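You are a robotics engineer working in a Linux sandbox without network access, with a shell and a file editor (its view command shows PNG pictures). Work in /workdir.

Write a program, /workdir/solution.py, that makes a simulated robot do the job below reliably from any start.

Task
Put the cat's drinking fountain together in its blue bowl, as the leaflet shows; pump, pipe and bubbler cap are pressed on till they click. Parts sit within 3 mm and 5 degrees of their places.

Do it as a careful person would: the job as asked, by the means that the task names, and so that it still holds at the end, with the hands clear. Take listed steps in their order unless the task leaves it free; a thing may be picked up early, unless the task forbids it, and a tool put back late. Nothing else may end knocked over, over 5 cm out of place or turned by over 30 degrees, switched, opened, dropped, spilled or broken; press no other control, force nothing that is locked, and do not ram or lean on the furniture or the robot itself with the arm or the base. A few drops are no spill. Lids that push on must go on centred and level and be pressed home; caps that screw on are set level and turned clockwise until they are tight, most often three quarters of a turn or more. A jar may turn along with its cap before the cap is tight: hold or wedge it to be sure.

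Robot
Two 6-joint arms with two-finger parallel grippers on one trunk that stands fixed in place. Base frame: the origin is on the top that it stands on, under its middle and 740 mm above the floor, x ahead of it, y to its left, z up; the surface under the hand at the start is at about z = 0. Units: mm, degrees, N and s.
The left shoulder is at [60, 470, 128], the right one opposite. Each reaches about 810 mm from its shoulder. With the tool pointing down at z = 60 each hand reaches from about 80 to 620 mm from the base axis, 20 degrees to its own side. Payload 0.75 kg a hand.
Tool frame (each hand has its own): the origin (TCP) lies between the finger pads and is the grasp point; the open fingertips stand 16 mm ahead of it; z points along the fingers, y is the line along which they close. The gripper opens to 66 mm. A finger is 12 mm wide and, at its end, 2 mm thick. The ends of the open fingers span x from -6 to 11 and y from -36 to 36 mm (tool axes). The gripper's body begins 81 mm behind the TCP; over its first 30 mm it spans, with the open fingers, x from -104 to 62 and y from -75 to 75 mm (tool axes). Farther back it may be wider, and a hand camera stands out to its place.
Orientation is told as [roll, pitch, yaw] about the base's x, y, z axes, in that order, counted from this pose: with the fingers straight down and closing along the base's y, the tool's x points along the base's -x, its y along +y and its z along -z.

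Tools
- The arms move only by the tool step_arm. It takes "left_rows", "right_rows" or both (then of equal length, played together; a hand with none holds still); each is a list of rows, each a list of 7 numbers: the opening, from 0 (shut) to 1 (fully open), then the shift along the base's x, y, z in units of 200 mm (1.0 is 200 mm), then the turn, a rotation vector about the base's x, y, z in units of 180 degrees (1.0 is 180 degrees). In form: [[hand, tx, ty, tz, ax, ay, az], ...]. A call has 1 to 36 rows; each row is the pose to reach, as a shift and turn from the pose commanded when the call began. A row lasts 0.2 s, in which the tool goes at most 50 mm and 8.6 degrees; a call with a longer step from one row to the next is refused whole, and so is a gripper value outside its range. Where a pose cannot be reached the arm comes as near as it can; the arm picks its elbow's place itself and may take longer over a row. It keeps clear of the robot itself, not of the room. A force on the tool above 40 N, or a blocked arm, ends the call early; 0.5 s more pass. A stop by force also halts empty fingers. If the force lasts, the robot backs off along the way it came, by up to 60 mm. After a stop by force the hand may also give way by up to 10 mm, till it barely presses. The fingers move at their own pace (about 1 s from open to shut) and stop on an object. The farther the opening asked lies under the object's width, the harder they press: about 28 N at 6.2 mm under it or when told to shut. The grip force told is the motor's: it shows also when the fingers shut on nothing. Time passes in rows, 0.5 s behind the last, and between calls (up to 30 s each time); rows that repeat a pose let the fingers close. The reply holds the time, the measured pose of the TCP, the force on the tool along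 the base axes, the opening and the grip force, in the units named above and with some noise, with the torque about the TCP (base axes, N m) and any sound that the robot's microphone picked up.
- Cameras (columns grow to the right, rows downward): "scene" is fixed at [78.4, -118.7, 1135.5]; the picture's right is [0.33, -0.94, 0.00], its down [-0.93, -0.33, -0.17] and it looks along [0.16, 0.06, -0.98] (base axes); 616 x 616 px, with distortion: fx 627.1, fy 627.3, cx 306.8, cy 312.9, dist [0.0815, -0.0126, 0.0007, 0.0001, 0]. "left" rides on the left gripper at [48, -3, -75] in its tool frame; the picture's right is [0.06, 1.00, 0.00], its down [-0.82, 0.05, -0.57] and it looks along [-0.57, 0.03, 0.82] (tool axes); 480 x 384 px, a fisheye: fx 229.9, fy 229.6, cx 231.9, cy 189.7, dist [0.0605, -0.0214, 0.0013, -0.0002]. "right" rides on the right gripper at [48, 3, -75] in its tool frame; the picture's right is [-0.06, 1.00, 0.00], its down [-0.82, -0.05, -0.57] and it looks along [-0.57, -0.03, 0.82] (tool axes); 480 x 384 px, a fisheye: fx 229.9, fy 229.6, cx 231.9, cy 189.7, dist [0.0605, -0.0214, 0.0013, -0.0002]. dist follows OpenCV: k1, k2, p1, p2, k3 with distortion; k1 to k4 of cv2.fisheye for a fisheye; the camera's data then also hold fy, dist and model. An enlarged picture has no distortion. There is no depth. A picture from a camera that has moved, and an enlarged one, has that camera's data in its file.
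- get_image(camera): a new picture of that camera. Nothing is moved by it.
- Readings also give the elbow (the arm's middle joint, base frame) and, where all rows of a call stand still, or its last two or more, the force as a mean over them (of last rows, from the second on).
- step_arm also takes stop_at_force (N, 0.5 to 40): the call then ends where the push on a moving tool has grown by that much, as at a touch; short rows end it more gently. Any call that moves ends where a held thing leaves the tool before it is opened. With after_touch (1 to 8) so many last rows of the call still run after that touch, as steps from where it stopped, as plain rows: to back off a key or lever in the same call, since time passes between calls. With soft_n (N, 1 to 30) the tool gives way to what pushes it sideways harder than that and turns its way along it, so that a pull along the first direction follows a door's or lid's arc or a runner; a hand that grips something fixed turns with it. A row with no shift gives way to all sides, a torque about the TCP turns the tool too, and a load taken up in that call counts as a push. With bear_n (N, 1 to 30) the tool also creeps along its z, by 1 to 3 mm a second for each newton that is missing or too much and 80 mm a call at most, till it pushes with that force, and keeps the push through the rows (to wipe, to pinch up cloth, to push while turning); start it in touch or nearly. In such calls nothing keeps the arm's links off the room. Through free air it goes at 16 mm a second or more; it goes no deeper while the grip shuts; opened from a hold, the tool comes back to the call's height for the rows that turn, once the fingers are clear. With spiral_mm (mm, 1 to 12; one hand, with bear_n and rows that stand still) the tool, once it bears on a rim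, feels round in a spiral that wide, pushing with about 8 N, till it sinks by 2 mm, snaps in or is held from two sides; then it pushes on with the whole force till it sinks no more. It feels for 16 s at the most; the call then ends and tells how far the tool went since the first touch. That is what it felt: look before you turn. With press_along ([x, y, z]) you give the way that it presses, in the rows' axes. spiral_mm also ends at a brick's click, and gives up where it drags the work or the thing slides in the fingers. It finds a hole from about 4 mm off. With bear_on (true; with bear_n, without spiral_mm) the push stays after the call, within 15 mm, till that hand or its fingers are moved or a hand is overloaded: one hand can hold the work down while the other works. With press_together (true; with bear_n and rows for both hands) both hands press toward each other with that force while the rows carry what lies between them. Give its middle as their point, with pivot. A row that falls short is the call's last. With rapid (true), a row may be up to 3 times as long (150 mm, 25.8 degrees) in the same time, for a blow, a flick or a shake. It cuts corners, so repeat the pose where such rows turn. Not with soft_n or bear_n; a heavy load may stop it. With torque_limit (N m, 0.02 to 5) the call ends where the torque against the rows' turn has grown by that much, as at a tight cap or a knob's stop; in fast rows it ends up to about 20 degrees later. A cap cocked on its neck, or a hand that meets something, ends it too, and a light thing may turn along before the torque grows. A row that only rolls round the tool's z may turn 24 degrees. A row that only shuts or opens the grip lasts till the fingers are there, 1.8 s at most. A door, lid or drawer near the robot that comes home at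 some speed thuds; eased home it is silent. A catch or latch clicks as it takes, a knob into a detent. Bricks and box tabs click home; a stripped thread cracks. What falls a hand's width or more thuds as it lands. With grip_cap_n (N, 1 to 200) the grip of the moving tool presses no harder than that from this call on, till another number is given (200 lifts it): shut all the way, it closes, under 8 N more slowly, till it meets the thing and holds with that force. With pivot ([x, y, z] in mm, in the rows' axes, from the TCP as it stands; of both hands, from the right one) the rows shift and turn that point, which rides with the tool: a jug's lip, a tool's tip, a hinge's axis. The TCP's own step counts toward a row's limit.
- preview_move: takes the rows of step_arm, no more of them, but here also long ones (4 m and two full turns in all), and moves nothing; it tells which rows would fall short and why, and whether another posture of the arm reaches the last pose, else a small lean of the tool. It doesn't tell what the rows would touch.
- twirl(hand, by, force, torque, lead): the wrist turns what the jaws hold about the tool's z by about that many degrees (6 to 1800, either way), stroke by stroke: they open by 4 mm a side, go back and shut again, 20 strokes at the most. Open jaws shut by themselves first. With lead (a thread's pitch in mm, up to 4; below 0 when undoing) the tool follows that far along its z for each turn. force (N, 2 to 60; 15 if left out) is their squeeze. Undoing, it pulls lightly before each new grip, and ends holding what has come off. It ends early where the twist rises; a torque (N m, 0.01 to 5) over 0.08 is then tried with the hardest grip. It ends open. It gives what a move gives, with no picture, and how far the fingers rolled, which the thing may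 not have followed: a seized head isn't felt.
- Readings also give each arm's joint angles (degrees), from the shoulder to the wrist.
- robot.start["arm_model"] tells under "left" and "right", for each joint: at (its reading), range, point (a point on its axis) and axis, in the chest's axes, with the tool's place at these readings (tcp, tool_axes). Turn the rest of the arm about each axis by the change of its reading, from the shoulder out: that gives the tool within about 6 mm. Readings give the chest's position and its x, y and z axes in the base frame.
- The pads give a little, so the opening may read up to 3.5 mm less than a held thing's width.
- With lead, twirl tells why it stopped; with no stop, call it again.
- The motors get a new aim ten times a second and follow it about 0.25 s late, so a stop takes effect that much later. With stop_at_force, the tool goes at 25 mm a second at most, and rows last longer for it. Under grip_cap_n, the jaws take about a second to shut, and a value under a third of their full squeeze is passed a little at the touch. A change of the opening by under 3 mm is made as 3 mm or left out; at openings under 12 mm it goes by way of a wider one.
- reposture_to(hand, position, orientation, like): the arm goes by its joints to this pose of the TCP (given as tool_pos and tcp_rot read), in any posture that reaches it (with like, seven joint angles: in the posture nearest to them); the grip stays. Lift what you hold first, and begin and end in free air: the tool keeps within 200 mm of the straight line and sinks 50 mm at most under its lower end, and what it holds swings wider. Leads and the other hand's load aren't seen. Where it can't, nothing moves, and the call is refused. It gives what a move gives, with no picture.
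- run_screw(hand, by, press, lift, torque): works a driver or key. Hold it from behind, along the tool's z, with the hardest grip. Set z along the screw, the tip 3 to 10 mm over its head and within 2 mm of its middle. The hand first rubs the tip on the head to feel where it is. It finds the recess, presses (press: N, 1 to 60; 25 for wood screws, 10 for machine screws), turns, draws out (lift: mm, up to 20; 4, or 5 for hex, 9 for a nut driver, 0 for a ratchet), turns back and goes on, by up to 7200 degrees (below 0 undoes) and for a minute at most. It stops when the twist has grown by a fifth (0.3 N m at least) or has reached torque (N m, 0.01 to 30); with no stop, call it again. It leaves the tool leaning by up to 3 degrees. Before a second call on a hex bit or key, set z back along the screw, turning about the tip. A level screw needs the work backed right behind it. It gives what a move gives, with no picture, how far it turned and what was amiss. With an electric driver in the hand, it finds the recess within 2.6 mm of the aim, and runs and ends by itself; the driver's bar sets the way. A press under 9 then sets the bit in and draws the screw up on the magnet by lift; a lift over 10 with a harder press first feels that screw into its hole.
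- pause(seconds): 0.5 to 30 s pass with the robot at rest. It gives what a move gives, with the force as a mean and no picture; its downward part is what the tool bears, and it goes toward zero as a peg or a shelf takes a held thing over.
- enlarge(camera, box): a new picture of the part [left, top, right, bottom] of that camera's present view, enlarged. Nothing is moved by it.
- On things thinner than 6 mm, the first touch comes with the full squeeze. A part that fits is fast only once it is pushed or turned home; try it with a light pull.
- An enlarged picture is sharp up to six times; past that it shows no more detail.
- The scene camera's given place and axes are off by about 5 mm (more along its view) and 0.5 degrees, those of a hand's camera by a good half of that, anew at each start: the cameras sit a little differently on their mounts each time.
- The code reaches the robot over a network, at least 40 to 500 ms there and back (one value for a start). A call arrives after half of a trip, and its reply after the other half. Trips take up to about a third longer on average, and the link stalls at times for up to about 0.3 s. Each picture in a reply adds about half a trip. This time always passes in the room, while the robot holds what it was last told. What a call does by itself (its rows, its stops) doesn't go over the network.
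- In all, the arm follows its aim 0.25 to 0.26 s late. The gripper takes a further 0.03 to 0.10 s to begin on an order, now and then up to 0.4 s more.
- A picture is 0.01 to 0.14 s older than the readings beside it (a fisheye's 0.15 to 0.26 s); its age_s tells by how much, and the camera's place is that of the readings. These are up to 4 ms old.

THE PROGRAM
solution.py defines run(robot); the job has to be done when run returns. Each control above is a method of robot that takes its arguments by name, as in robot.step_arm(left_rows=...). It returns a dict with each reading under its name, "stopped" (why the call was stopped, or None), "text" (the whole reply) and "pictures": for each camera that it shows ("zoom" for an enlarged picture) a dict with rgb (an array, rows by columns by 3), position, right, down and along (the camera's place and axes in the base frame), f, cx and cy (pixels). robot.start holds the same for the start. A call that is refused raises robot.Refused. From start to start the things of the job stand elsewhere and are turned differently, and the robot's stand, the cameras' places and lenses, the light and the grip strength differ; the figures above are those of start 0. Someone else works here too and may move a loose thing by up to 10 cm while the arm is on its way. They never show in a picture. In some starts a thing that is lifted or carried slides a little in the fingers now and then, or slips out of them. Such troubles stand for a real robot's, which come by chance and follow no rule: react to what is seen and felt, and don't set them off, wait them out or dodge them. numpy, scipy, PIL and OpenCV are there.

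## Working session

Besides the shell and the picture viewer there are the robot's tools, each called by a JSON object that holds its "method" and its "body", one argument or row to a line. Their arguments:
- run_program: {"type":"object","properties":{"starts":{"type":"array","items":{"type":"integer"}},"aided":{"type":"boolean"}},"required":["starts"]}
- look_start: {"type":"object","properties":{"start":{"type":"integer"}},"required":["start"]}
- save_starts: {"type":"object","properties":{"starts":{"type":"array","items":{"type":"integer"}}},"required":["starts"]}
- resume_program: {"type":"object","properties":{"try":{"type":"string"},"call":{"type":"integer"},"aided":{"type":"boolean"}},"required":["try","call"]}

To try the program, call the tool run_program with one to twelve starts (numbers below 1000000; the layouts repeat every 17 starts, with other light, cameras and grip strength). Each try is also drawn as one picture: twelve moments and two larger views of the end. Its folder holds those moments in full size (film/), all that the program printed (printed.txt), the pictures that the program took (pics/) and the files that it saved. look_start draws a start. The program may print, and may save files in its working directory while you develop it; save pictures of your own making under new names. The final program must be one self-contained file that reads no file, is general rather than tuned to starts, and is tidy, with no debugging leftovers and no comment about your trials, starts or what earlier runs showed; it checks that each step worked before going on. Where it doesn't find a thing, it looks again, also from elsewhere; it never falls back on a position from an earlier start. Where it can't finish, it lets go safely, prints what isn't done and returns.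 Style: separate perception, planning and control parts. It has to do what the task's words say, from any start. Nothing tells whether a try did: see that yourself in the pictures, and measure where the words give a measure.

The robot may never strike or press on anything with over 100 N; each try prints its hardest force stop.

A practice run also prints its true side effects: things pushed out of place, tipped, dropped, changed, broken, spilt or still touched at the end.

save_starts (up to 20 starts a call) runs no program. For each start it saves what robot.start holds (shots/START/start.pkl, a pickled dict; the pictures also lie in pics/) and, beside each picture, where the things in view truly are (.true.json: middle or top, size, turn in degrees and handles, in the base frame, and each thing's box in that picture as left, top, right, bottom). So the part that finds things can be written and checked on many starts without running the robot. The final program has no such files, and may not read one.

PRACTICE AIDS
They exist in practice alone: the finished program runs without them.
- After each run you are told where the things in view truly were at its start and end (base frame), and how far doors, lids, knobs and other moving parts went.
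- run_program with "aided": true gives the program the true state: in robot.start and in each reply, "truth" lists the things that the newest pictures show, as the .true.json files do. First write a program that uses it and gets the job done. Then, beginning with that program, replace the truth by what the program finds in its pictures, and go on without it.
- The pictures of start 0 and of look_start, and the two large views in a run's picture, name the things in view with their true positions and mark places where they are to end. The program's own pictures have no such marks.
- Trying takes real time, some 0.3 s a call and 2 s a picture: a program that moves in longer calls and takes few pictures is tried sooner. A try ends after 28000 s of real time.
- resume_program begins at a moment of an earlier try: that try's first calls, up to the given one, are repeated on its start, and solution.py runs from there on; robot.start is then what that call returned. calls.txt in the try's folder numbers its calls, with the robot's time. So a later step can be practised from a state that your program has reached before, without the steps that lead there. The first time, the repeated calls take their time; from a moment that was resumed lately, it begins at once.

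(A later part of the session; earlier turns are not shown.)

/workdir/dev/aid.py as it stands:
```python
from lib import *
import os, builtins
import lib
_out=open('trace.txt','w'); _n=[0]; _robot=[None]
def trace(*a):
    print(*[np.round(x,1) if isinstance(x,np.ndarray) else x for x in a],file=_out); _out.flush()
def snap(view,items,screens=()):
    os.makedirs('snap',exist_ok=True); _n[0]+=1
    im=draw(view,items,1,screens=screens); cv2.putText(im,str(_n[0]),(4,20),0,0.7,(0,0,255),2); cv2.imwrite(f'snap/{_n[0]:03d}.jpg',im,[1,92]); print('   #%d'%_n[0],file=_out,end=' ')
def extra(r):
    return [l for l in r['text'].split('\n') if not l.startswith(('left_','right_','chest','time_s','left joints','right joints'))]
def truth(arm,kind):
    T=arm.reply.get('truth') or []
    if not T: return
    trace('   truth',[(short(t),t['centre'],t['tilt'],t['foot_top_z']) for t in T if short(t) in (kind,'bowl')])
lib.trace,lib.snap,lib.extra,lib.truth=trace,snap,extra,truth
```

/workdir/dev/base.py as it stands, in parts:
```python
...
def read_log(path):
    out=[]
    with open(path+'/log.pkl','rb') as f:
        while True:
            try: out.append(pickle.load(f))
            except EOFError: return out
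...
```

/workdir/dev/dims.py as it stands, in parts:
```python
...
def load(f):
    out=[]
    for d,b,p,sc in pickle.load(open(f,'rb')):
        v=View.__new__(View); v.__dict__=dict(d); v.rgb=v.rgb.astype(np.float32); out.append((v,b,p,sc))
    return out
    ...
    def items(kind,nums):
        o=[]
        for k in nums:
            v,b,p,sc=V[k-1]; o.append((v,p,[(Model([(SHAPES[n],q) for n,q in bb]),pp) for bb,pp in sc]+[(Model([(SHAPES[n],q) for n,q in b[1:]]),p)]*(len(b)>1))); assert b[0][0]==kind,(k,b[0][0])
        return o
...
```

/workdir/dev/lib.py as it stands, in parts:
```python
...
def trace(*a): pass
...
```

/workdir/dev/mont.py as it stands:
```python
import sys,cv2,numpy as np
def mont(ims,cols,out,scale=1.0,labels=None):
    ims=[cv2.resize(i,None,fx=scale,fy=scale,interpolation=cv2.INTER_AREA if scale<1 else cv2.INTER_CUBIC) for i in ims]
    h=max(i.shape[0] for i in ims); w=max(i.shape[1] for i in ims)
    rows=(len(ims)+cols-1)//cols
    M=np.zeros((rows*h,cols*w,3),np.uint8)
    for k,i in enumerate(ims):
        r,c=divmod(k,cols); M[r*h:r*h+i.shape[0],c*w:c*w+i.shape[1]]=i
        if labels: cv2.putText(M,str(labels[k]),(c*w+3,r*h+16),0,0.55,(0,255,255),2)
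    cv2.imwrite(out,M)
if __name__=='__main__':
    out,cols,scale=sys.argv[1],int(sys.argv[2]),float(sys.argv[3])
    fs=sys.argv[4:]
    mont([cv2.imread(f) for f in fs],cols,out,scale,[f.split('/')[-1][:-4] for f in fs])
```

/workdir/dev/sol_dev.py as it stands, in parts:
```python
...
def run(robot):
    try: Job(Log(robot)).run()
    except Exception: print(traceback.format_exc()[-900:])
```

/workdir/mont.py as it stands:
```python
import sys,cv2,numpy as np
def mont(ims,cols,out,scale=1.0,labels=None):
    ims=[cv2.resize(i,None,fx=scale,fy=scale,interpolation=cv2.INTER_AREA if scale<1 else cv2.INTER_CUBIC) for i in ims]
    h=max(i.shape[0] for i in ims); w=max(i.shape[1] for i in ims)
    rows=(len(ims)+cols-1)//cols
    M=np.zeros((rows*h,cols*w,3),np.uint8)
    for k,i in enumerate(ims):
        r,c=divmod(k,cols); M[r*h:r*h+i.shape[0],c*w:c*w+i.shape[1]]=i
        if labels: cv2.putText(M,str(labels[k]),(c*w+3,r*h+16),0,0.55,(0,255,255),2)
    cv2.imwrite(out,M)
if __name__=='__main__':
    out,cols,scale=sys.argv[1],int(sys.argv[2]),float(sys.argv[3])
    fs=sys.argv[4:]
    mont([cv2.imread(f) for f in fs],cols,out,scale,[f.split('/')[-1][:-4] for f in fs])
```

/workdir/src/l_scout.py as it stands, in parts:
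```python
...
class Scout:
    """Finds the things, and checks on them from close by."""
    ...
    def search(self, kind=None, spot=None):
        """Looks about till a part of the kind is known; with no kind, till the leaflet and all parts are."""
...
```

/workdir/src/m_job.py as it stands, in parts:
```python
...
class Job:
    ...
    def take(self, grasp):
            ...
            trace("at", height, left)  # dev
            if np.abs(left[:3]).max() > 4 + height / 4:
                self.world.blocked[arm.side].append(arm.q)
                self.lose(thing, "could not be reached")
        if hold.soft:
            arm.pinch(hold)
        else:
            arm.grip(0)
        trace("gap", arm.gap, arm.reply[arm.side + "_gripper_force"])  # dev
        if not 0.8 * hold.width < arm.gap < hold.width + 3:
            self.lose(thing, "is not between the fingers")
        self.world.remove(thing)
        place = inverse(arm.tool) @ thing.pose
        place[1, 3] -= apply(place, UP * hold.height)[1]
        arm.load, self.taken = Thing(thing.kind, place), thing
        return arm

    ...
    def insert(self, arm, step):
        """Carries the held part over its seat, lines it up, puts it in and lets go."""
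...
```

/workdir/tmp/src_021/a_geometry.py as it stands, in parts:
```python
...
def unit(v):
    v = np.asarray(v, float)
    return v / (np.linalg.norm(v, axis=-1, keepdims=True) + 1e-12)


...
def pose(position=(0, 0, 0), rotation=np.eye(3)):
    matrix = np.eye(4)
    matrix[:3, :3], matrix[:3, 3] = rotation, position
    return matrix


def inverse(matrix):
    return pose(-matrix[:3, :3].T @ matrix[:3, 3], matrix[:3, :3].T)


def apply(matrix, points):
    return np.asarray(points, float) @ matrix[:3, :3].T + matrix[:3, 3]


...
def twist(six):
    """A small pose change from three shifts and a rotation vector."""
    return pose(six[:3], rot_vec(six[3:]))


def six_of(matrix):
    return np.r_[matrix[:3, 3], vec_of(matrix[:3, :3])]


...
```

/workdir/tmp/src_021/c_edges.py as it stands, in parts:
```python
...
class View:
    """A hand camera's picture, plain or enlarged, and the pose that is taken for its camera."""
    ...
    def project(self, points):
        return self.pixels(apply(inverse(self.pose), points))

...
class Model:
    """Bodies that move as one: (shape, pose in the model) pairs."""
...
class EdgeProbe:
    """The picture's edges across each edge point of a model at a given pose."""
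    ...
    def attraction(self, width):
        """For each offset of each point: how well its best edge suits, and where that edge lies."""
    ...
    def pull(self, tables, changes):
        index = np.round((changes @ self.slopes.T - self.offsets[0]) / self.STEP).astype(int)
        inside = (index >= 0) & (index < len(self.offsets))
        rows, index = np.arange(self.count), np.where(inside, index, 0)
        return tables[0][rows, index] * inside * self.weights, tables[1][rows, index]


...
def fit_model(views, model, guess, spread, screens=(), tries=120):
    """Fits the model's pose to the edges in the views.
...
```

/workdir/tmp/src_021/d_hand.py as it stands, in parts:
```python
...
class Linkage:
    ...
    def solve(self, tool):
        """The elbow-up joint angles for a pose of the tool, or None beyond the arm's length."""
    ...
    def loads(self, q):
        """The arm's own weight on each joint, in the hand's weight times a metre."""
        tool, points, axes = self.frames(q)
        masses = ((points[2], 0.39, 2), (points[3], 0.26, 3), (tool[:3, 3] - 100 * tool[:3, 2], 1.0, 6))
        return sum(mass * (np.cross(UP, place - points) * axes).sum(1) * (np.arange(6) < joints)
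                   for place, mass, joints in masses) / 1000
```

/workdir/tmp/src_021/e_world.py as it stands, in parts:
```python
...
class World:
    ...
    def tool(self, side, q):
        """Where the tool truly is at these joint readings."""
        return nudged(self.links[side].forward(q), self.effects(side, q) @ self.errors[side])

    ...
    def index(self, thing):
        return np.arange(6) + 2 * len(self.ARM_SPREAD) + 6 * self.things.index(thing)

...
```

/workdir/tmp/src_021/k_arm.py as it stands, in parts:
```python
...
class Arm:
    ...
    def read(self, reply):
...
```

```bash
cd /workdir/dev; cat lib.py; cat retr.py; cat snaps.py; cat tr.sh; cat ed.py
```

```text
import glob as _g
for _f in sorted(_g.glob('/workdir/src/[a-z]_*.py')): exec(compile("\n".join("" if l.endswith("# final") else l for l in open(_f).read().split("\n")),_f,"exec"))
import pickle, json, sys
from mont import mont
from base import read_log, Log, plots
np.set_printoptions(linewidth=200,suppress=True,precision=2)
def draw(view,items,scale=2,crop=None,screens=()):
    im=cv2.resize(np.clip(view.rgb[...,::-1]*min(3,230/np.percentile(view.rgb,99)),0,255).astype(np.uint8),None,fx=scale,fy=scale,interpolation=cv2.INTER_CUBIC)
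    pts=[]
    for k,(model,place) in enumerate(items):
        pr=EdgeProbe(view,model,place,3,[it for j,it in enumerate(items) if j!=k and isinstance(it[0],Model)]+list(screens))
        if not pr.count: continue
        b,t=pr.attraction(0.7); b=b[:,len(pr.offsets)//2]; pts.append(pr.pixels)
        for (u,v),w in zip(pr.pixels,b):
            cv2.circle(im,(int(((u+.5)*scale-.5)*16),int(((v+.5)*scale-.5)*16)),14,(0,255,0) if w>0.35 else (0,0,255),-1,cv2.LINE_AA,4)
    if crop and pts:
        p=np.vstack(pts); c=(p.min(0)+p.max(0))/2*scale; h=np.ptp(p,axis=0).max()*scale*0.55+8
        im=cv2.resize(cv2.getRectSubPix(im,(int(2*h),int(2*h)),tuple(map(float,c))),(crop,crop),interpolation=cv2.INTER_AREA)
    return im
def short(t): return t['name'].split()[-1]
def true_pose(t):
    n=short(t); c=np.array(t['centre'],float)
    if n=='pipe':
        R=rot_z(t['yaw'])@rot_y(t['tilt']); return pose([c[0],c[1],10.4]-R[:,2]*45,R)
    return pose([c[0],c[1],0],rot_z(t['yaw']))
def read_pose(r,s): return pose(r[s+'_tool_pos'],Rotation.from_euler('xyz',r[s+'_tcp_rot'],degrees=True).as_matrix()@TOOL_DOWN)
def truth_all(i):
    o={}
    for c in('scene','left','right'):
        for t in json.load(open(f'/workdir/shots/{i}/pics/000_{c}.true.json'))['things']:
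            if short(t) in SHAPES or short(t)=='leaflet': o[(short(t),tuple(t['centre']))]=dict(t,yaw=t['yaw']+30*(short(t)=='tray'))
    return list(o.values())
def trace(*a): pass
def snap(*a): pass
def truth(*a): pass
def extra(*a): pass
import sys,glob,re
for d in sorted(glob.glob(f'/workdir/runs/{sys.argv[1]}*')):
    out=[]
    for l in open(d+'/trace.txt'):
        if l.startswith('====='): out.append([l.split()[1],0,l.split()[2][0]+l.split()[3]])
        if l.startswith('entered'): out[-1][1]+=1
    print(d.split('/')[-1],' '.join('%s(%s):%d'%(k,g,n) for k,n,g in out if n!=1))
import sys,cv2,glob
from mont import mont
run=glob.glob(f'/workdir/runs/{sys.argv[1]}*')[0]; size=int(sys.argv[2]); ims=[cv2.resize(cv2.imread(f'{run}/snap/{int(n):03d}.jpg'),(size,size),interpolation=cv2.INTER_AREA) for n in sys.argv[3:]]
mont(ims,min(4,len(ims)),'/workdir/tmp/a.png')
#!/bin/bash
# usage: tr.sh run from-pattern count
f=$(ls -d /workdir/runs/$1*)/trace.txt
sed -e 's/\[ */[/g; s/  */ /g; s/\. / /g; s/\.\]/]/g' $f | awk -v p="$2" -v n="${3:-30}" '$0~p && !s {s=1} s&&c<n {print; c++}' | cut -c1-${4:-170}
s=name=None
def edit(f):
    global s,name
    name='/workdir/src/'+f; s=open(name).read()
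def sub(a,b):
    global s
    assert s.count(a)==1,(s.count(a),a); s=s.replace(a,b); open(name,'w').write(s)
def between(a,b,new):
    global s
    assert s.count(a)==1,(s.count(a),a)
    i=s.index(a); j=s.index(b,i) if b else len(s); s=s[:i]+new+s[j:]; open(name,'w').write(s)
```

```bash
cd /workdir; awk '/^===== ring/{p=1} /^===== cup/{p=0} p' runs/026_start3005/trace.txt | head -50 | cut -c1-170
```

```text
===== ring left 18 1.6 488.2
travel right 2 [ 1.7 -1.2  1.5 -0.1 -0.1 -0.8]
travel left 2 [-0.2 -2.   2.7 -0.3 -0.3  0.7]
   #137 fit ring 0.60 658 [-0.4  0.2  0.2 -0.3 -0.1  0. ] [352.4 147.4   0.2]
at 14 [ 0.3 -1.8 -1.  -0.3 -0.5  0.3]
   #138 fit ring 0.59 747 [-0.1  0.   0.3 -0.2 -0.2  0. ] [352.5 147.4   0.3]
at 0 [-0.   0.3 -0.7 -0.5 -0.9  0.4]
pinch 30.6 29.2 3.1
gap 29.2 3.1
squeeze ['0.32', '0.38', '0.47', '0.52', '0.49']
   #139 load ring 0.52 0.47 1 637 [ 1.6 -1.1 -0.3 -0.2 -0.1  0.8] 29.2
travel left 3 [-0.4  0.3 -0.2 -0.   0.   0.1]
travel left 3 [ 1.2  0.7  1.3  0.1  0.1 -0. ]
squeeze ['0.63', '0.71', '0.76', '0.78', '0.77']
   #140 load ring 0.78 0.76 1 223 [ 0.3 -0.4 -0.6 -0.7 -0.3  0.1] 29.2
   #141 fit bowl 0.73 446 [-0.3  0.2 -0.3  0.1 -0.2 -0. ] [356.6  -7.4  -0.4]
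squeeze ['0.66', '0.73', '0.77', '0.78', '0.78']
   #142 load ring 0.78 0.77 1 197 [ 0.2  0.1 -0.3  0.3 -0.1  0.1] 29.2
   #143 fit bowl 0.76 375 [ 0.2 -0.2 -0.1 -0.  -0.1 -0. ] [356.7  -7.7  -0.2]
aligned [ 0.1 -0.3  1.5 -0.6  0.1 -0. ]
   truth [('bowl', [361.0, -11.0, 40.0], 0, [0.0, 80.0]), ('ring', [360.0, -9.0, 141.0], 1, [136.0, 146.0])]
squeeze ['0.45', '0.38', '0.35', '0.34', '0.30']
   #144 load ring 0.45 0.36 1 652 [  0.1  -1.7   2.9 -25.  -10.8  -1.5] 30.4
entered [ 0.1  1.4 -5.2 23.5 10.2  1.4] [-0.8, 1.0, 2.1] 30.4
squeeze ['0.60', '0.54', '0.48', '0.46', '0.44']
   #145 load ring 0.60 0.55 1 231 [-0.2 -0.  -0.5 -2.5 -2.2  0.3] 30.4
   #146 fit bowl 0.70 380 [ 2.2 -2.6  2.5 -0.1 -0.1  0. ] [358.8 -10.2   2.3]
aligned [ 1.9 -3.6  8.9 11.6  7.7  1.3]
   truth [('bowl', [361.0, -11.0, 40.0], 0, [0.0, 80.0]), ('ring', [360.0, -8.0, 141.0], 21, [128.0, 153.0])]
squeeze ['0.44', '0.37', '0.33', '0.32', '0.31']
   #147 load ring 0.44 0.32 1 648 [ 0.7 -0.8  0.3 -4.2 -2.  -0.9] 30.4
entered [-0.6  1.8 -4.9 16.9 10.2  1.6] [-1.9, 2.3, 3.7] 30.4
squeeze ['0.65', '0.59', '0.51', '0.50', '0.48']
   #148 load ring 0.65 0.52 1 210 [ 0.   0.  -0.3  0.7 -0.1  0.2] 30.4
   #149 fit bowl 0.70 426 [ 0.4 -0.2  0.4  0.  -0.1  0. ] [359.  -10.2   0.3]
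aligned [ 3.1 -4.4 16.1 14.2  8.9  3. ]
   truth [('bowl', [361.0, -11.0, 40.0], 0, [0.0, 80.0]), ('ring', [359.0, -8.0, 135.0], 21, [122.0, 147.0])]
squeeze ['0.32', '0.32', '0.30', '0.29', '0.30']
   #150 load ring 0.32 0.31 1 711 [ 0.7 -1.6  1.5  2.6  1.9  1.2] 30.4
entered [ -1.6   4.7 -10.8  14.4   8.8   2.5] [-0.4, -1.2, 6.6] 30.4
travel left 4 [  2.5  -2.9 -10.3   0.5   0.3   0.1]
travel left 4 [-1.5  1.4  0.2  0.5 -0.3 -0. ]
travel left 4 [-0.9 -0.2 -0.1 -0.  -0.  -0. ]
set down [-0.4 -0.3 -1.  -0.5  1.4 -0.5]
   #151 fit ring 0.65 673 [-2.1 -1.   0.2  0.2 -0.2 -0. ] [350.8 146.6   0.2]
MISHAP ('the ring did not find its way in', None)
===== ring left 18 1.6 571.7
travel left 2 [-0.5  0.9 -0.7 -0.1  0.1  0.5]
   #152 fit ring 0.60 647 [ 0.  -0.2  0.8 -0.3 -0.1  0. ] [351.2 146.5   0.9]
at 14 [ 0.4  0.1  0.5 -0.1  0.   0.4]
```

```bash
cd /workdir/dev; python snaps.py 026_start3005 480 138 139 140 142 144 145 147 150; cat base.py
```

```text
import numpy as np, cv2, pickle, json
from scipy.spatial.transform import Rotation as Rot
R0=np.diag([-1.,1.,-1.])
class Cam:
    def __init__(s,p):
        s.pos=np.array(p['position'],float)
        R=np.array([p['right'],p['down'],p['along']],float).T
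        u,_,v=np.linalg.svd(R); s.R=u@v
        s.fx=p['f']; s.fy=p.get('fy',p['f']); s.cx=p['cx']; s.cy=p['cy']
        s.model=p.get('model','pinhole'); s.dist=np.array(p.get('dist',[0]*5),float)
        s.rgb=p.get('rgb')
    def proj_c(s,P):
        x,y,z=P[...,0],P[...,1],P[...,2]
        if s.model=='fisheye':
            r=np.hypot(x,y)+1e-9; th=np.arctan2(r,z); t2=th*th; k=s.dist
            d=th*(1+t2*(k[0]+t2*(k[1]+t2*(k[2]+t2*k[3]))))/r
            a,b=x*d,y*d
        else:
            a,b=x/z,y/z
            if s.model=='radial':
                k1,k2,p1,p2,k3=s.dist; r2=a*a+b*b; f=1+r2*(k1+r2*(k2+r2*k3))
                a,b=a*f+2*p1*a*b+p2*(r2+2*a*a), b*f+p1*(r2+2*b*b)+2*p2*a*b
        return np.stack([s.fx*a+s.cx,s.fy*b+s.cy],-1)
    def proj(s,P): return s.proj_c((np.asarray(P,float)-s.pos)@s.R)
def load(path):
    p=json.load(open(path+'.json')); p['rgb']=cv2.imread(path+'.png')[...,::-1].copy(); return p
def pose_of(r,side):
    return np.array(r[side+'_tool_pos'],float), Rot.from_euler('xyz',r[side+'_tcp_rot'],degrees=True).as_matrix()@R0
def rows_to(d,rv,g=1.0,step=40,hold=0):
    d=np.array(d,float); rv=np.array(rv,float)
    n=int(max(1,np.ceil(np.linalg.norm(d)/step),np.ceil(np.linalg.norm(rv)/8)))
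    rows=[[g,*(d*(i+1)/n/200),*(rv*(i+1)/n/180)] for i in range(n)]
    return rows+[rows[-1]]*hold
def move(robot,last,side,p,R,g=1.0,**k):
    p0,Ra=pose_of(last,side)
    rv=Rot.from_matrix(R@Ra.T).as_rotvec(degrees=True)
    return robot.step_arm(**{side+'_rows':rows_to(np.array(p)-p0,rv,g)},**k)
def orient(heading,tilt=0,spin=0):
    # tool down, camera on the side opposite to heading; tilt leans the fingers toward the heading
    return Rot.from_euler('z',heading,degrees=True).as_matrix()@Rot.from_euler('y',-tilt,degrees=True).as_matrix()@Rot.from_euler('z',spin,degrees=True).as_matrix()@R0

def rz(a): c,s=np.cos(np.radians(a)),np.sin(np.radians(a)); return np.array([[c,-s,0],[s,c,0],[0,0,1.]])
def ry(a): c,s=np.cos(np.radians(a)),np.sin(np.radians(a)); return np.array([[c,0,s],[0,1.,0],[-s,0,c]])
L1,L2,L3,BEND=305.9,300.0,199.7,11.24
SH={'left':np.array([60,470,128.]),'right':np.array([60,-470,128.])}
def canon(r,side):
    q=np.delete(np.array(r[side+'_joint angles']),2)
    return q*([-1,1,1,-1,1,-1] if side=='left' else 1)
def fk(side,q,full=False):
    A=rz(q[0]); e=SH[side]+A@ry(q[1]+BEND)@[0,0,L1]; B=A@ry(q[1]+q[2]); w=e+B[:,2]*L2
    C=B@rz(q[3]); D=C@ry(q[4]); E=D@rz(q[5]); p=w+E[:,2]*L3
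    if full: return p,E,np.array([SH[side],SH[side],e,w,w,w]),np.array([[0,0,1.],A[:,1],A[:,1],B[:,2],C[:,1],D[:,2]])
    return p,E
def ik(side,p,R,near=None):
    w=p-R[:,2]*L3-SH[side]; d=np.linalg.norm(w)
    if d>L1+L2-0.5 or d<20: return None
    q0=np.degrees(np.arctan2(w[1],w[0])); t=np.degrees(np.arctan2(np.hypot(w[0],w[1]),w[2]))
    a=np.degrees(np.arccos((L1*L1+d*d-L2*L2)/(2*L1*d))); b=np.degrees(np.arccos((L2*L2+d*d-L1*L1)/(2*L2*d)))
    q1=t-a-BEND; q2=t+b-q1; M=(rz(q0)@ry(t+b)).T@R
    q4=np.degrees(np.arccos(np.clip(M[2,2],-1,1))); q3=np.degrees(np.arctan2(M[1,2],M[0,2])); q5=np.degrees(np.arctan2(M[2,1],-M[2,0]))
    return np.array([q0,q1,q2,q3,q4,q5])
def jac(side,q):
    p,E,o,a=fk(side,q,True)
    return np.vstack([np.cross(a,p-o).T/1000,a.T])
class Log:
    def __init__(s,robot): s.robot=robot; s.start=robot.start; s.Refused=robot.Refused; s.f=open('log.pkl','wb'); pickle.dump(('start',{},robot.start),s.f)
    def __getattr__(s,n):
        def call(**k):
            r=getattr(s.robot,n)(**k); pickle.dump((n,k,dict(r)),s.f); s.f.flush(); return r
        return call
def read_log(path):
    out=[]
    with open(path+'/log.pkl','rb') as f:
        while True:
            try: out.append(pickle.load(f))
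            except EOFError: return out
def plots(sets,cols,out,w=300,h=240):
    from mont import mont
    ims=[]
    for name,x,y in sets:
        im=np.full((h,w,3),255,np.uint8); x=np.asarray(x,float); y=np.asarray(y,float)
        X=lambda v:(20+(v-x.min())/(np.ptp(x)+1e-9)*(w-30)); Y=lambda v:(h-20-(v-y.min())/(np.ptp(y)+1e-9)*(h-45))
        cv2.line(im,(0,int(Y(0))),(w,int(Y(0))),(200,200,200)); cv2.line(im,(int(X(0)),0),(int(X(0)),h),(200,200,200))
        for a,b in zip(x,y): cv2.circle(im,(int(X(a)),int(Y(b))),2,(180,0,0),-1)
        cv2.putText(im,f'{name} y {y.min():.2f}..{y.max():.2f}',(2,12),0,0.42,(0,0,0)); cv2.putText(im,f'x {x.min():.2f}..{x.max():.2f}',(2,h-4),0,0.42,(0,0,0))
        cv2.rectangle(im,(0,0),(w-1,h-1),(0,0,0)); ims.append(im)
    mont(ims,cols,out)
def grav(side,q):
    # lever sums: horizontal moments about each joint of unit masses at elbow, wrist, tool
    p,E,o,a=fk(side,q,True); g=np.array([0,0,-1.])
    pts=[(o[2],2),(o[3],3),(p,6),(p+E[:,0]*100,6)]
    return np.array([[np.dot(a[j],np.cross(P-o[j],g))/1000*(j<n) for P,n in pts] for j in range(6)])
```

View /workdir/tmp/a.png

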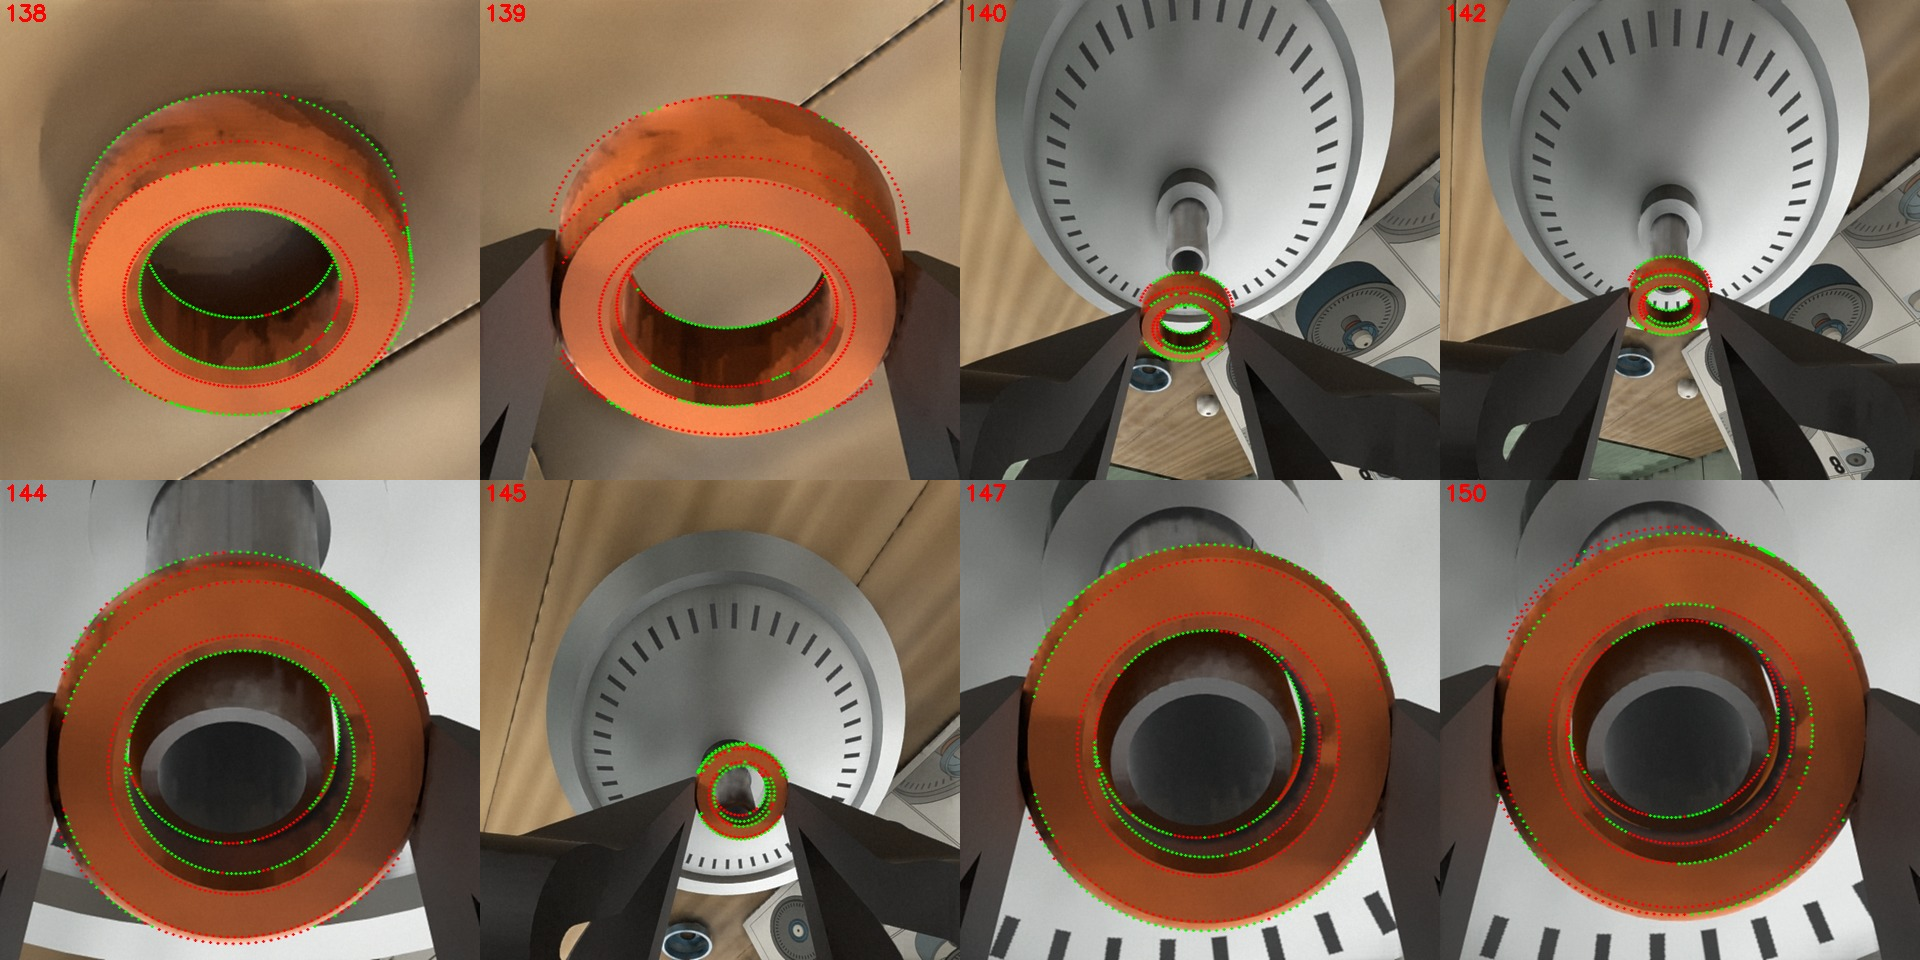

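```bash
cd /workdir/dev; cat > t30.py <<'E'
from lib import *
import glob,re
for kind in ('ring','sleeve'):
    A=[]
    for d in sorted(sum((glob.glob('../runs/%s_*'%r) for r in sys.argv[1].split(',')),[])):
        if not glob.glob(d+'/trace.txt'): continue
        L=open(d+'/trace.txt').read().split('\n')
        i=next((i for i,l in enumerate(L) if l.startswith('===== '+kind)),None)
        if i is None: continue
        z=[];zt=None;gap=None
        for l in L[i:]:
            if l.startswith('aligned'): break
            if ' fit '+kind in l: zt=float(re.findall(r'\[(.*?)\]',l)[1].split()[2])
            if ' load '+kind in l: z.append(float(re.search(r'\[(.*)\]',l)[1].split()[2])); gap=float(l.split()[-1])
        if len(z)==3: A.append([zt,*z,gap])
    A=np.array(A); print(kind,len(A),A.mean(0),A.std(0))
E
OMP_NUM_THREADS=1 python t30.py 016,018,021,022,026; ls; grep -l -i replay *.py
```

```text
ring 40 [ 0.25 -0.7  -0.58 -0.28 29.58] [0.35 0.5  0.32 0.43 0.63]
sleeve 40 [ 0.25 -0.74 -0.01 -0.04 55.04] [0.32 0.32 0.14 0.16 0.76]
__pycache__
aid.py
base.py
build.sh
cal.pkl
dims.py
e1.py
e2.py
e3.py
e4.py
e5.py
e6.py
e7.py
ed.py
fing.pkl
fr.py
fr2.py
fr3.py
good_017.py
ins.sh
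lib.py
mont.py
prof.py
replay.py
retr.py
snaps.py
soft.pkl
sol_dev.py
sol_drop.py
sol_fall.py
sol_fault.py
sol_roll.py
sum.py
t1.py
t10.py
t11.py
t12.py
t13.py
t14.py
t15.py
t16.py
t17.py
t18.py
t19.py
t2.py
t20.py
t21.py
t22.py
t23.py
t24.py
t25.py
t26.py
t27.py
t28.py
t29.py
t3.py
t30.py
t4.py
t5.py
t6.py
t7.py
t8.py
t9.py
tr.sh
views009.pkl
replay.py
t27.py
```

```bash
cd /workdir/dev; cat replay.py; cat t27.py; grep -l soft.pkl *.py
```

```text
import os,sys; sys.path.insert(0,'/workdir/dev'); os.chdir('/workdir/tmp/rp')
from aid import *
import aid,copy
class Replay:
    def __init__(s,run): s.L=read_log('/workdir/runs/'+run); s.start=s.L[0][2]; s.i=0
    def __getattr__(s,n):
        def call(**k):
            s.i+=1; m,kk,r=s.L[s.i]; assert m==n,(s.i,m,n); return r
        return call
if __name__=='__main__':
    V=[]
    def keep(view,items,screens=()): V.append((copy.copy(view),list(items[0][0].bodies),items[0][1],[(Model(m.bodies),p) for m,p in screens]))
    lib.snap=keep
    job=Job(Replay(sys.argv[1])); aided_survey(job)
    for step in STEPS: job.fit(step)
    names={id(v):k for k,v in SHAPES.items()}
    out=[]
    for v,b,p,sc in V:
        v.rgb=v.rgb.astype(np.uint8); out.append((v.__dict__,[(names[id(s)],q) for s,q in b],p,[([(names[id(s)],q) for s,q in m.bodies],pp) for m,pp in sc]))
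    pickle.dump(out,open('/workdir/dev/views009.pkl','wb')); print(len(out))
# replay a run with the code it had; keep the scout, arm and view at each check of a held part
import glob,sys,os,copy,pickle
RUN=sys.argv[1]; kinds=sys.argv[2].split(',')
os.makedirs('/workdir/tmp/rp',exist_ok=True); os.chdir('/workdir/tmp/rp'); sys.path.insert(0,'/workdir/dev')
from lib import *
import lib
for f in sorted(glob.glob('/workdir/tmp/src_021/[a-z]_*.py')): exec(compile("\n".join("" if l.endswith("# final") else l for l in open(f).read().split("\n")),f,"exec"),lib.__dict__)
class Replay:
    class Refused(Exception): pass
    def __init__(s,run): s.L=read_log('/workdir/runs/'+run); s.start=s.L[0][2]; s.i=0
    def __getattr__(s,n):
        def call(**k):
            s.i+=1; m,kk,r=s.L[s.i]; assert m==n,(s.i,m,n); return r
        return call
out=[]; old=lib.Scout.check_load; names={id(v):k for k,v in lib.SHAPES.items()}
def hook(self,arm,view):
    if arm.load.kind in kinds:
        out.append(dict(kind=arm.load.kind,load=arm.load.pose.copy(),view=dict(view.__dict__),fp=self.fountain.pose.copy(),fb=[(names[id(s)],p) for s,p in self.fountain.model.bodies]))
        pickle.dump(out,open('/workdir/tmp/loads_%s.pkl'%RUN,'wb'))
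    elif out and arm.load.kind=='tray': sys.exit()
    return old(self,arm,view)
lib.Scout.check_load=hook
lib.Job(Replay(RUN)).run()
t22.py
t23.py
```

```bash
cd /workdir/dev; cp -r ../src ../tmp/src_026; cat > t31.py <<'E'
# replay a run with the code it had; keep the view and the pose before each check of a soft part
import glob,sys,os,copy,pickle
RUN=sys.argv[1]
os.makedirs('/workdir/tmp/rp',exist_ok=True); os.chdir('/workdir/tmp/rp'); sys.path.insert(0,'/workdir/dev')
from lib import *
import lib
for f in sorted(glob.glob('/workdir/tmp/src_026/[a-z]_*.py')): exec(compile("\n".join("" if l.endswith("# final") else l for l in open(f).read().split("\n")),f,"exec"),lib.__dict__)
class Replay:
    class Refused(Exception): pass
    def __init__(s,run): s.L=read_log('/workdir/runs/'+run); s.start=s.L[0][2]; s.i=0
    def __getattr__(s,n):
        def call(**k):
            s.i+=1; m,kk,r=s.L[s.i]; assert m==n,(s.i,m,n); return r
        return call
out=[]; old=lib.Scout.check_load; names={id(v):k for k,v in lib.SHAPES.items()}; loads=[]
def hook(self,arm,view):
    if arm.load.kind in ('ring','sleeve'):
        if arm.load not in loads: loads.append(arm.load)
        v=dict(view.__dict__); v['rgb']=v['rgb'].astype(np.uint8)
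        out.append(dict(kind=arm.load.kind,n=loads.index(arm.load),gap=arm.gap,force=arm.reply[arm.side+'_gripper_force'],load=arm.load.pose.copy(),view=v,fp=self.fountain.pose.copy(),fb=[(names[id(s)],p) for s,p in self.fountain.model.bodies]))
        pickle.dump(out,open('/workdir/tmp/soft_%s.pkl'%RUN,'wb'))
    elif arm.load.kind=='cup': sys.exit()
    return old(self,arm,view)
lib.Scout.check_load=hook
lib.Job(Replay(RUN)).run()
E
export OMP_NUM_THREADS=1; time (ls ../runs | grep '^026' | xargs -P2 -I{} sh -c 'python t31.py {} 2>&1 | tail -1'); ls -la ../tmp/soft_*
```

```text
Looking again: the cup is not where it was.
Looking again: the pump is not where it was.
Looking again: the dish left the fingers.
Looking again: the ring left the fingers.
Looking again: the ring did not find its way in.
Looking again: the arm was held up on its way.
-rw-r--r-- 1 agent agent 11075825 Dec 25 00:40 ../tmp/soft_026_start3000.pkl
-rw-r--r-- 1 agent agent 11075993 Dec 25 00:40 ../tmp/soft_026_start3001.pkl
-rw-r--r-- 1 agent agent  7384458 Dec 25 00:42 ../tmp/soft_026_start3002.pkl
-rw-r--r-- 1 agent agent  9230225 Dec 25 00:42 ../tmp/soft_026_start3003.pkl
-rw-r--r-- 1 agent agent  7384457 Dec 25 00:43 ../tmp/soft_026_start3004.pkl
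-rw-r--r-- 1 agent agent 22150601 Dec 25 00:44 ../tmp/soft_026_start3005.pkl
-rw-r--r-- 1 agent agent 11075993 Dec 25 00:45 ../tmp/soft_026_start3006.pkl
-rw-r--r-- 1 agent agent  7384457 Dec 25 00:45 ../tmp/soft_026_start3007.pkl
-rw-r--r-- 1 agent agent 11075825 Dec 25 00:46 ../tmp/soft_026_start3008.pkl
-rw-r--r-- 1 agent agent  7384457 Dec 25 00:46 ../tmp/soft_026_start3009.pkl
-rw-r--r-- 1 agent agent  7384457 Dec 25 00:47 ../tmp/soft_026_start3010.pkl
-rw-r--r-- 1 agent agent 11075846 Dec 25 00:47 ../tmp/soft_026_start3011.pkl
real	8m43.699s
user	16m41.920s
sys	0m6.280s
```

```bash
cd /workdir/dev; cat > t32.py <<'E'
from lib import *
import glob
def mk(d):
    v=View.__new__(View); v.__dict__=dict(d); v.rgb=v.rgb.astype(np.float32); return v
ims=[]
for f in sorted(glob.glob('../tmp/soft_026*.pkl'))[:8]:
    r=[r for r in pickle.load(open(f,'rb')) if r['kind']=='ring'][0]; v=mk(r['view'])
    im=np.clip(v.rgb[...,::-1]*min(3,230/np.percentile(v.rgb,99)),0,255).astype(np.uint8)
    im=cv2.resize(im,(480,480),interpolation=cv2.INTER_AREA); cv2.putText(im,'%.1f %.1f'%(r['gap'],r['force']),(4,20),0,0.7,(0,0,255),2); ims.append(im)
mont(ims,4,'/workdir/tmp/a.png')
E
python t32.py
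```

```text
(no output)
```

View /workdir/tmp/a.png

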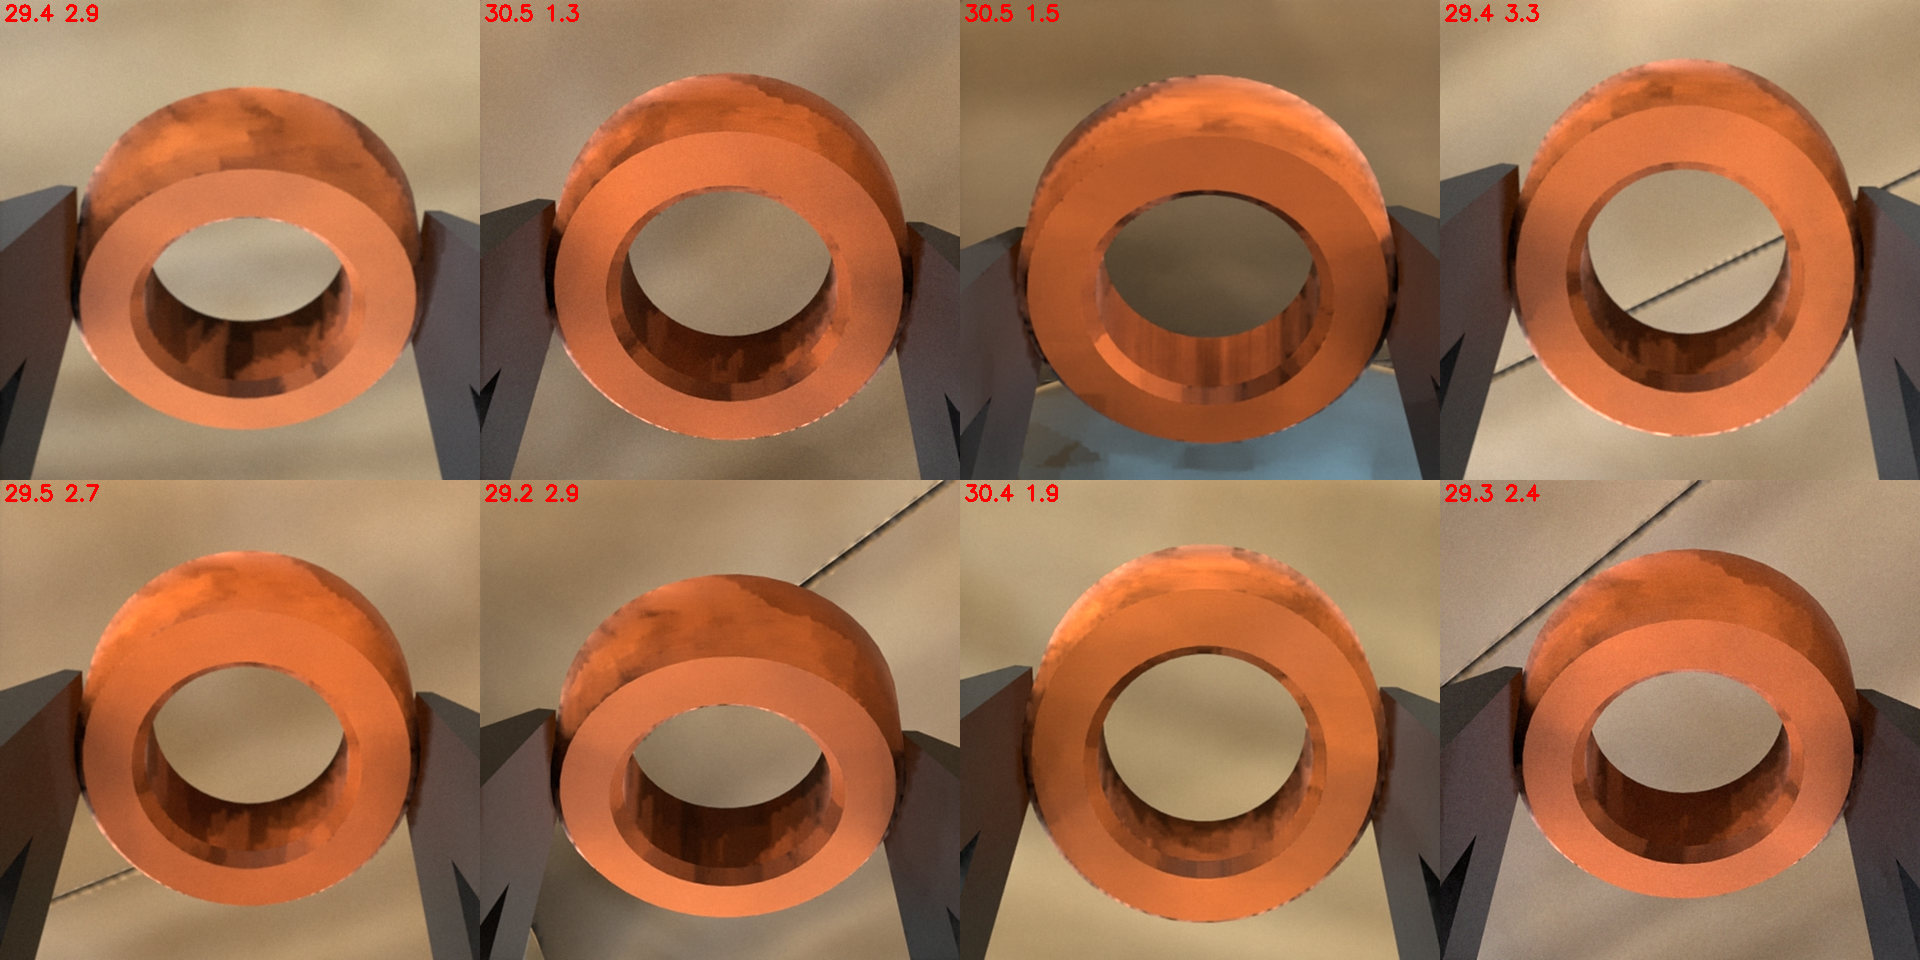

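```bash
cd /workdir/dev; cat > t33.py <<'E'
from lib import *
import glob
from scipy.optimize import minimize
def mk(d):
    v=View.__new__(View); v.__dict__=dict(d); v.rgb=v.rgb.astype(np.float32); return v
class Def(Model):
    def __init__(s,shape,d,p):
        super().__init__([(shape,pose())]); s.d=d; s.p=p; s.shape=shape
    def warp(s,P):
        a,b,t,m,c4=s.p; r=np.hypot(P[:,0],P[:,1]); u=P*[1,1,0]/r[:,None]; c2=(u@s.d)**2; H=s.shape.height
        w=(-a*c2+b*(1-c2)+c4*4*c2*(1-c2))/2*(1+t*(1-2*P[:,2]/H))*(1+(m-1)*(s.shape.radius-r)/6.6)
        return P+u*w[:,None]
    def outline(s,eye,focal):
        P,T,W=super().outline(eye,focal); Q=s.warp(P); return Q,unit(s.warp(P+0.01*T)-Q),W
if __name__=='__main__':
  kind=sys.argv[1]
  for f in sorted(glob.glob('../tmp/soft_026*.pkl')):
    r=[r for r in pickle.load(open(f,'rb')) if r['kind']==kind][0]; v=mk(r['view']); place=r['load']; d=unit(place[1,:3]*[1,1,0])
    G=v.tool@place; ray=unit(apply(inverse(G),v.pose[:3,3]))
    cov=block_diag((np.eye(3)-np.outer(ray,ray))*0.8**2+np.outer(ray,ray)*0.01**2,np.eye(3)*1.6**2)
    s=HOLDS[kind].width-r['gap']; p=np.array([s*0.7,s*0.2,0.0,1.0,0.0]); cur=G
    for it,width in enumerate((3,2,1.5,1,1,0.8)):
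        fit=fit_model([v],Def(SHAPES[kind],d,p),cur,cov if it==0 else cov/4,tries=40); cur=fit.pose
        pr=EdgeProbe(v,Def(SHAPES[kind],d,p),cur,9); P0=Model.outline(Def(SHAPES[kind],d,p),apply(inverse(cur),v.pose[:3,3]),v.focal[0])[0]
        M=Def(SHAPES[kind],d,p); Q0=M.warp(P0); idx=[np.argmin(np.linalg.norm(Q0-q,axis=1)) for q in pr.points]; P0=P0[idx]
        J=[((v.project(apply(cur,Def(SHAPES[kind],d,p+e*0.01).warp(P0)))-pr.pixels)*pr.normals).sum(1)*100 for e in np.eye(5)]
        pr.slopes=np.c_[pr.slopes,np.array(J).T]; prior=block_diag(np.linalg.inv(cov),np.diag(1/np.array([2,2,.5,.5,.5])**2)); x=np.zeros((1,11))
        for w_ in (width*1.5,width):
            T=pr.attraction(w_)
            for _ in range(6):
                w,t=pr.pull(T,x); x=np.linalg.solve((pr.slopes.T*w[0])@pr.slopes/2+prior,(w[0]*t[0])@pr.slopes/2)[None]
        cur=cur@twist(x[0,:6]); p=p+x[0,6:]
    print('gap %.1f F %.1f s %.1f'%(r['gap'],r['force'],s),p,'sup %.2f'%fit.support,six_of(inverse(G)@cur))
E
export OMP_NUM_THREADS=1; python t33.py ring & python t33.py sleeve > ../tmp/o.txt; wait; cat ../tmp/o.txt
```

```text
gap 29.4 F 2.9 s 2.6 [ 2.37 -0.6   0.01  0.61 -0.  ] sup 0.52 [ 0.61  0.2   0.48  0.28 -1.54 -1.68]
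gap 30.5 F 1.3 s 1.5 [ 1.13 -0.14  0.02  0.49  0.07] sup 0.59 [ 0.73 -0.24  0.39 -0.42 -0.59 -1.28]
gap 30.5 F 1.5 s 1.5 [-0.06  0.21 -0.17  0.94 -0.05] sup 0.59 [-0.69 -0.3   0.38  0.31 -0.08 -0.3 ]
gap 29.4 F 3.3 s 2.6 [ 2.28  0.05  0.    0.52 -0.03] sup 0.57 [ 0.21  0.28  0.01 -0.07 -0.33 -0.38]
gap 29.5 F 2.7 s 2.5 [ 2.14  0.01 -0.03  0.54  0.  ] sup 0.55 [ 0.18  0.51 -0.06 -0.17 -0.35 -0.45]
gap 29.2 F 2.9 s 2.8 [ 2.13 -0.13  0.05  0.61 -0.06] sup 0.55 [ 0.85 -0.43  0.78 -0.63 -0.49  0.75]
gap 30.4 F 1.9 s 1.6 [ 1.44 -0.02 -0.04  0.47  0.03] sup 0.56 [ 0.36  0.35  0.19  0.13 -0.5   0.94]
gap 29.3 F 2.4 s 2.7 [ 1.98  0.17  0.02  0.57 -0.06] sup 0.57 [ 0.12  0.36 -0.1  -0.29 -0.54 -2.43]
gap 29.5 F 2.5 s 2.5 [ 2.04  0.16 -0.    0.54 -0.05] sup 0.56 [-0.33  0.51 -0.29 -0.26 -0.57 -0.17]
gap 29.4 F 2.5 s 2.6 [ 2.21 -0.12  0.    0.58 -0.05] sup 0.58 [ 0.51  0.07  0.22 -0.65 -0.68  0.14]
gap 29.4 F 2.5 s 2.6 [ 2.08 -0.12  0.06  0.6  -0.09] sup 0.63 [ 0.08 -0.47  0.28 -0.36  0.31 -0.88]
gap 28.6 F 3.2 s 3.4 [ 2.32 -0.04  0.09  0.61 -0.03] sup 0.55 [-0.4   0.22  0.08  0.14 -0.14  0.28]
gap 54.3 F 0.5 s 4.7 [ 3.91 -0.21 -0.05  0.81 -0.18] sup 0.78 [ 0.7  -0.09  0.34 -0.44 -0.36  4.55]
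gap 56.9 F 1.0 s 2.1 [ 1.91 -0.15 -0.14  0.83 -0.02] sup 0.85 [ 0.25  0.   -0.01 -0.44  0.01 -0.35]
gap 55.0 F 1.1 s 4.0 [ 2.47  0.23 -0.1   0.83 -0.08] sup 0.84 [ 0.38  0.41  0.01  0.3  -0.04  3.03]
gap 54.9 F 1.1 s 4.1 [ 2.54  0.03 -0.11  0.81 -0.05] sup 0.82 [ 0.23 -0.57  0.23 -0.44  0.02  2.96]
gap 55.2 F 0.7 s 3.8 [ 3.3  -0.02 -0.08  0.8  -0.09] sup 0.80 [ 0.43  0.62 -0.14 -0.22 -0.31 -0.4 ]
gap 55.8 F 0.3 s 3.2 [ 2.67  0.   -0.06  0.79 -0.1 ] sup 0.86 [ 0.31  0.17  0.02 -0.57 -0.41 -0.28]
gap 55.2 F 0.4 s 3.8 [ 2.99 -0.33 -0.11  0.83 -0.05] sup 0.81 [ 1.46 -0.87  0.64 -0.61 -0.73  0.55]
gap 55.2 F 0.3 s 3.8 [ 2.19  0.1  -0.06  0.81 -0.07] sup 0.85 [ 0.1   0.35 -0.12 -0.18 -0.1   3.34]
gap 55.2 F 1.5 s 3.8 [ 3.43 -0.18 -0.08  0.81 -0.08] sup 0.85 [ 0.52 -0.93  0.4  -0.31 -0.18 -0.11]
gap 55.8 F 1.1 s 3.2 [ 2.76  0.04 -0.07  0.79 -0.1 ] sup 0.85 [ 0.34 -0.67  0.31 -0.53  0.09 -0.14]
gap 54.5 F 0.6 s 4.5 [ 2.95 -0.07 -0.07  0.82 -0.04] sup 0.84 [ 0.43  0.17 -0.04  0.03  0.12  2.41]
gap 55.7 F 0.6 s 3.3 [ 2.66  0.08 -0.13  0.81 -0.1 ] sup 0.83 [ 0.02  0.47 -0.08 -0.35 -0.38  0.17]
```

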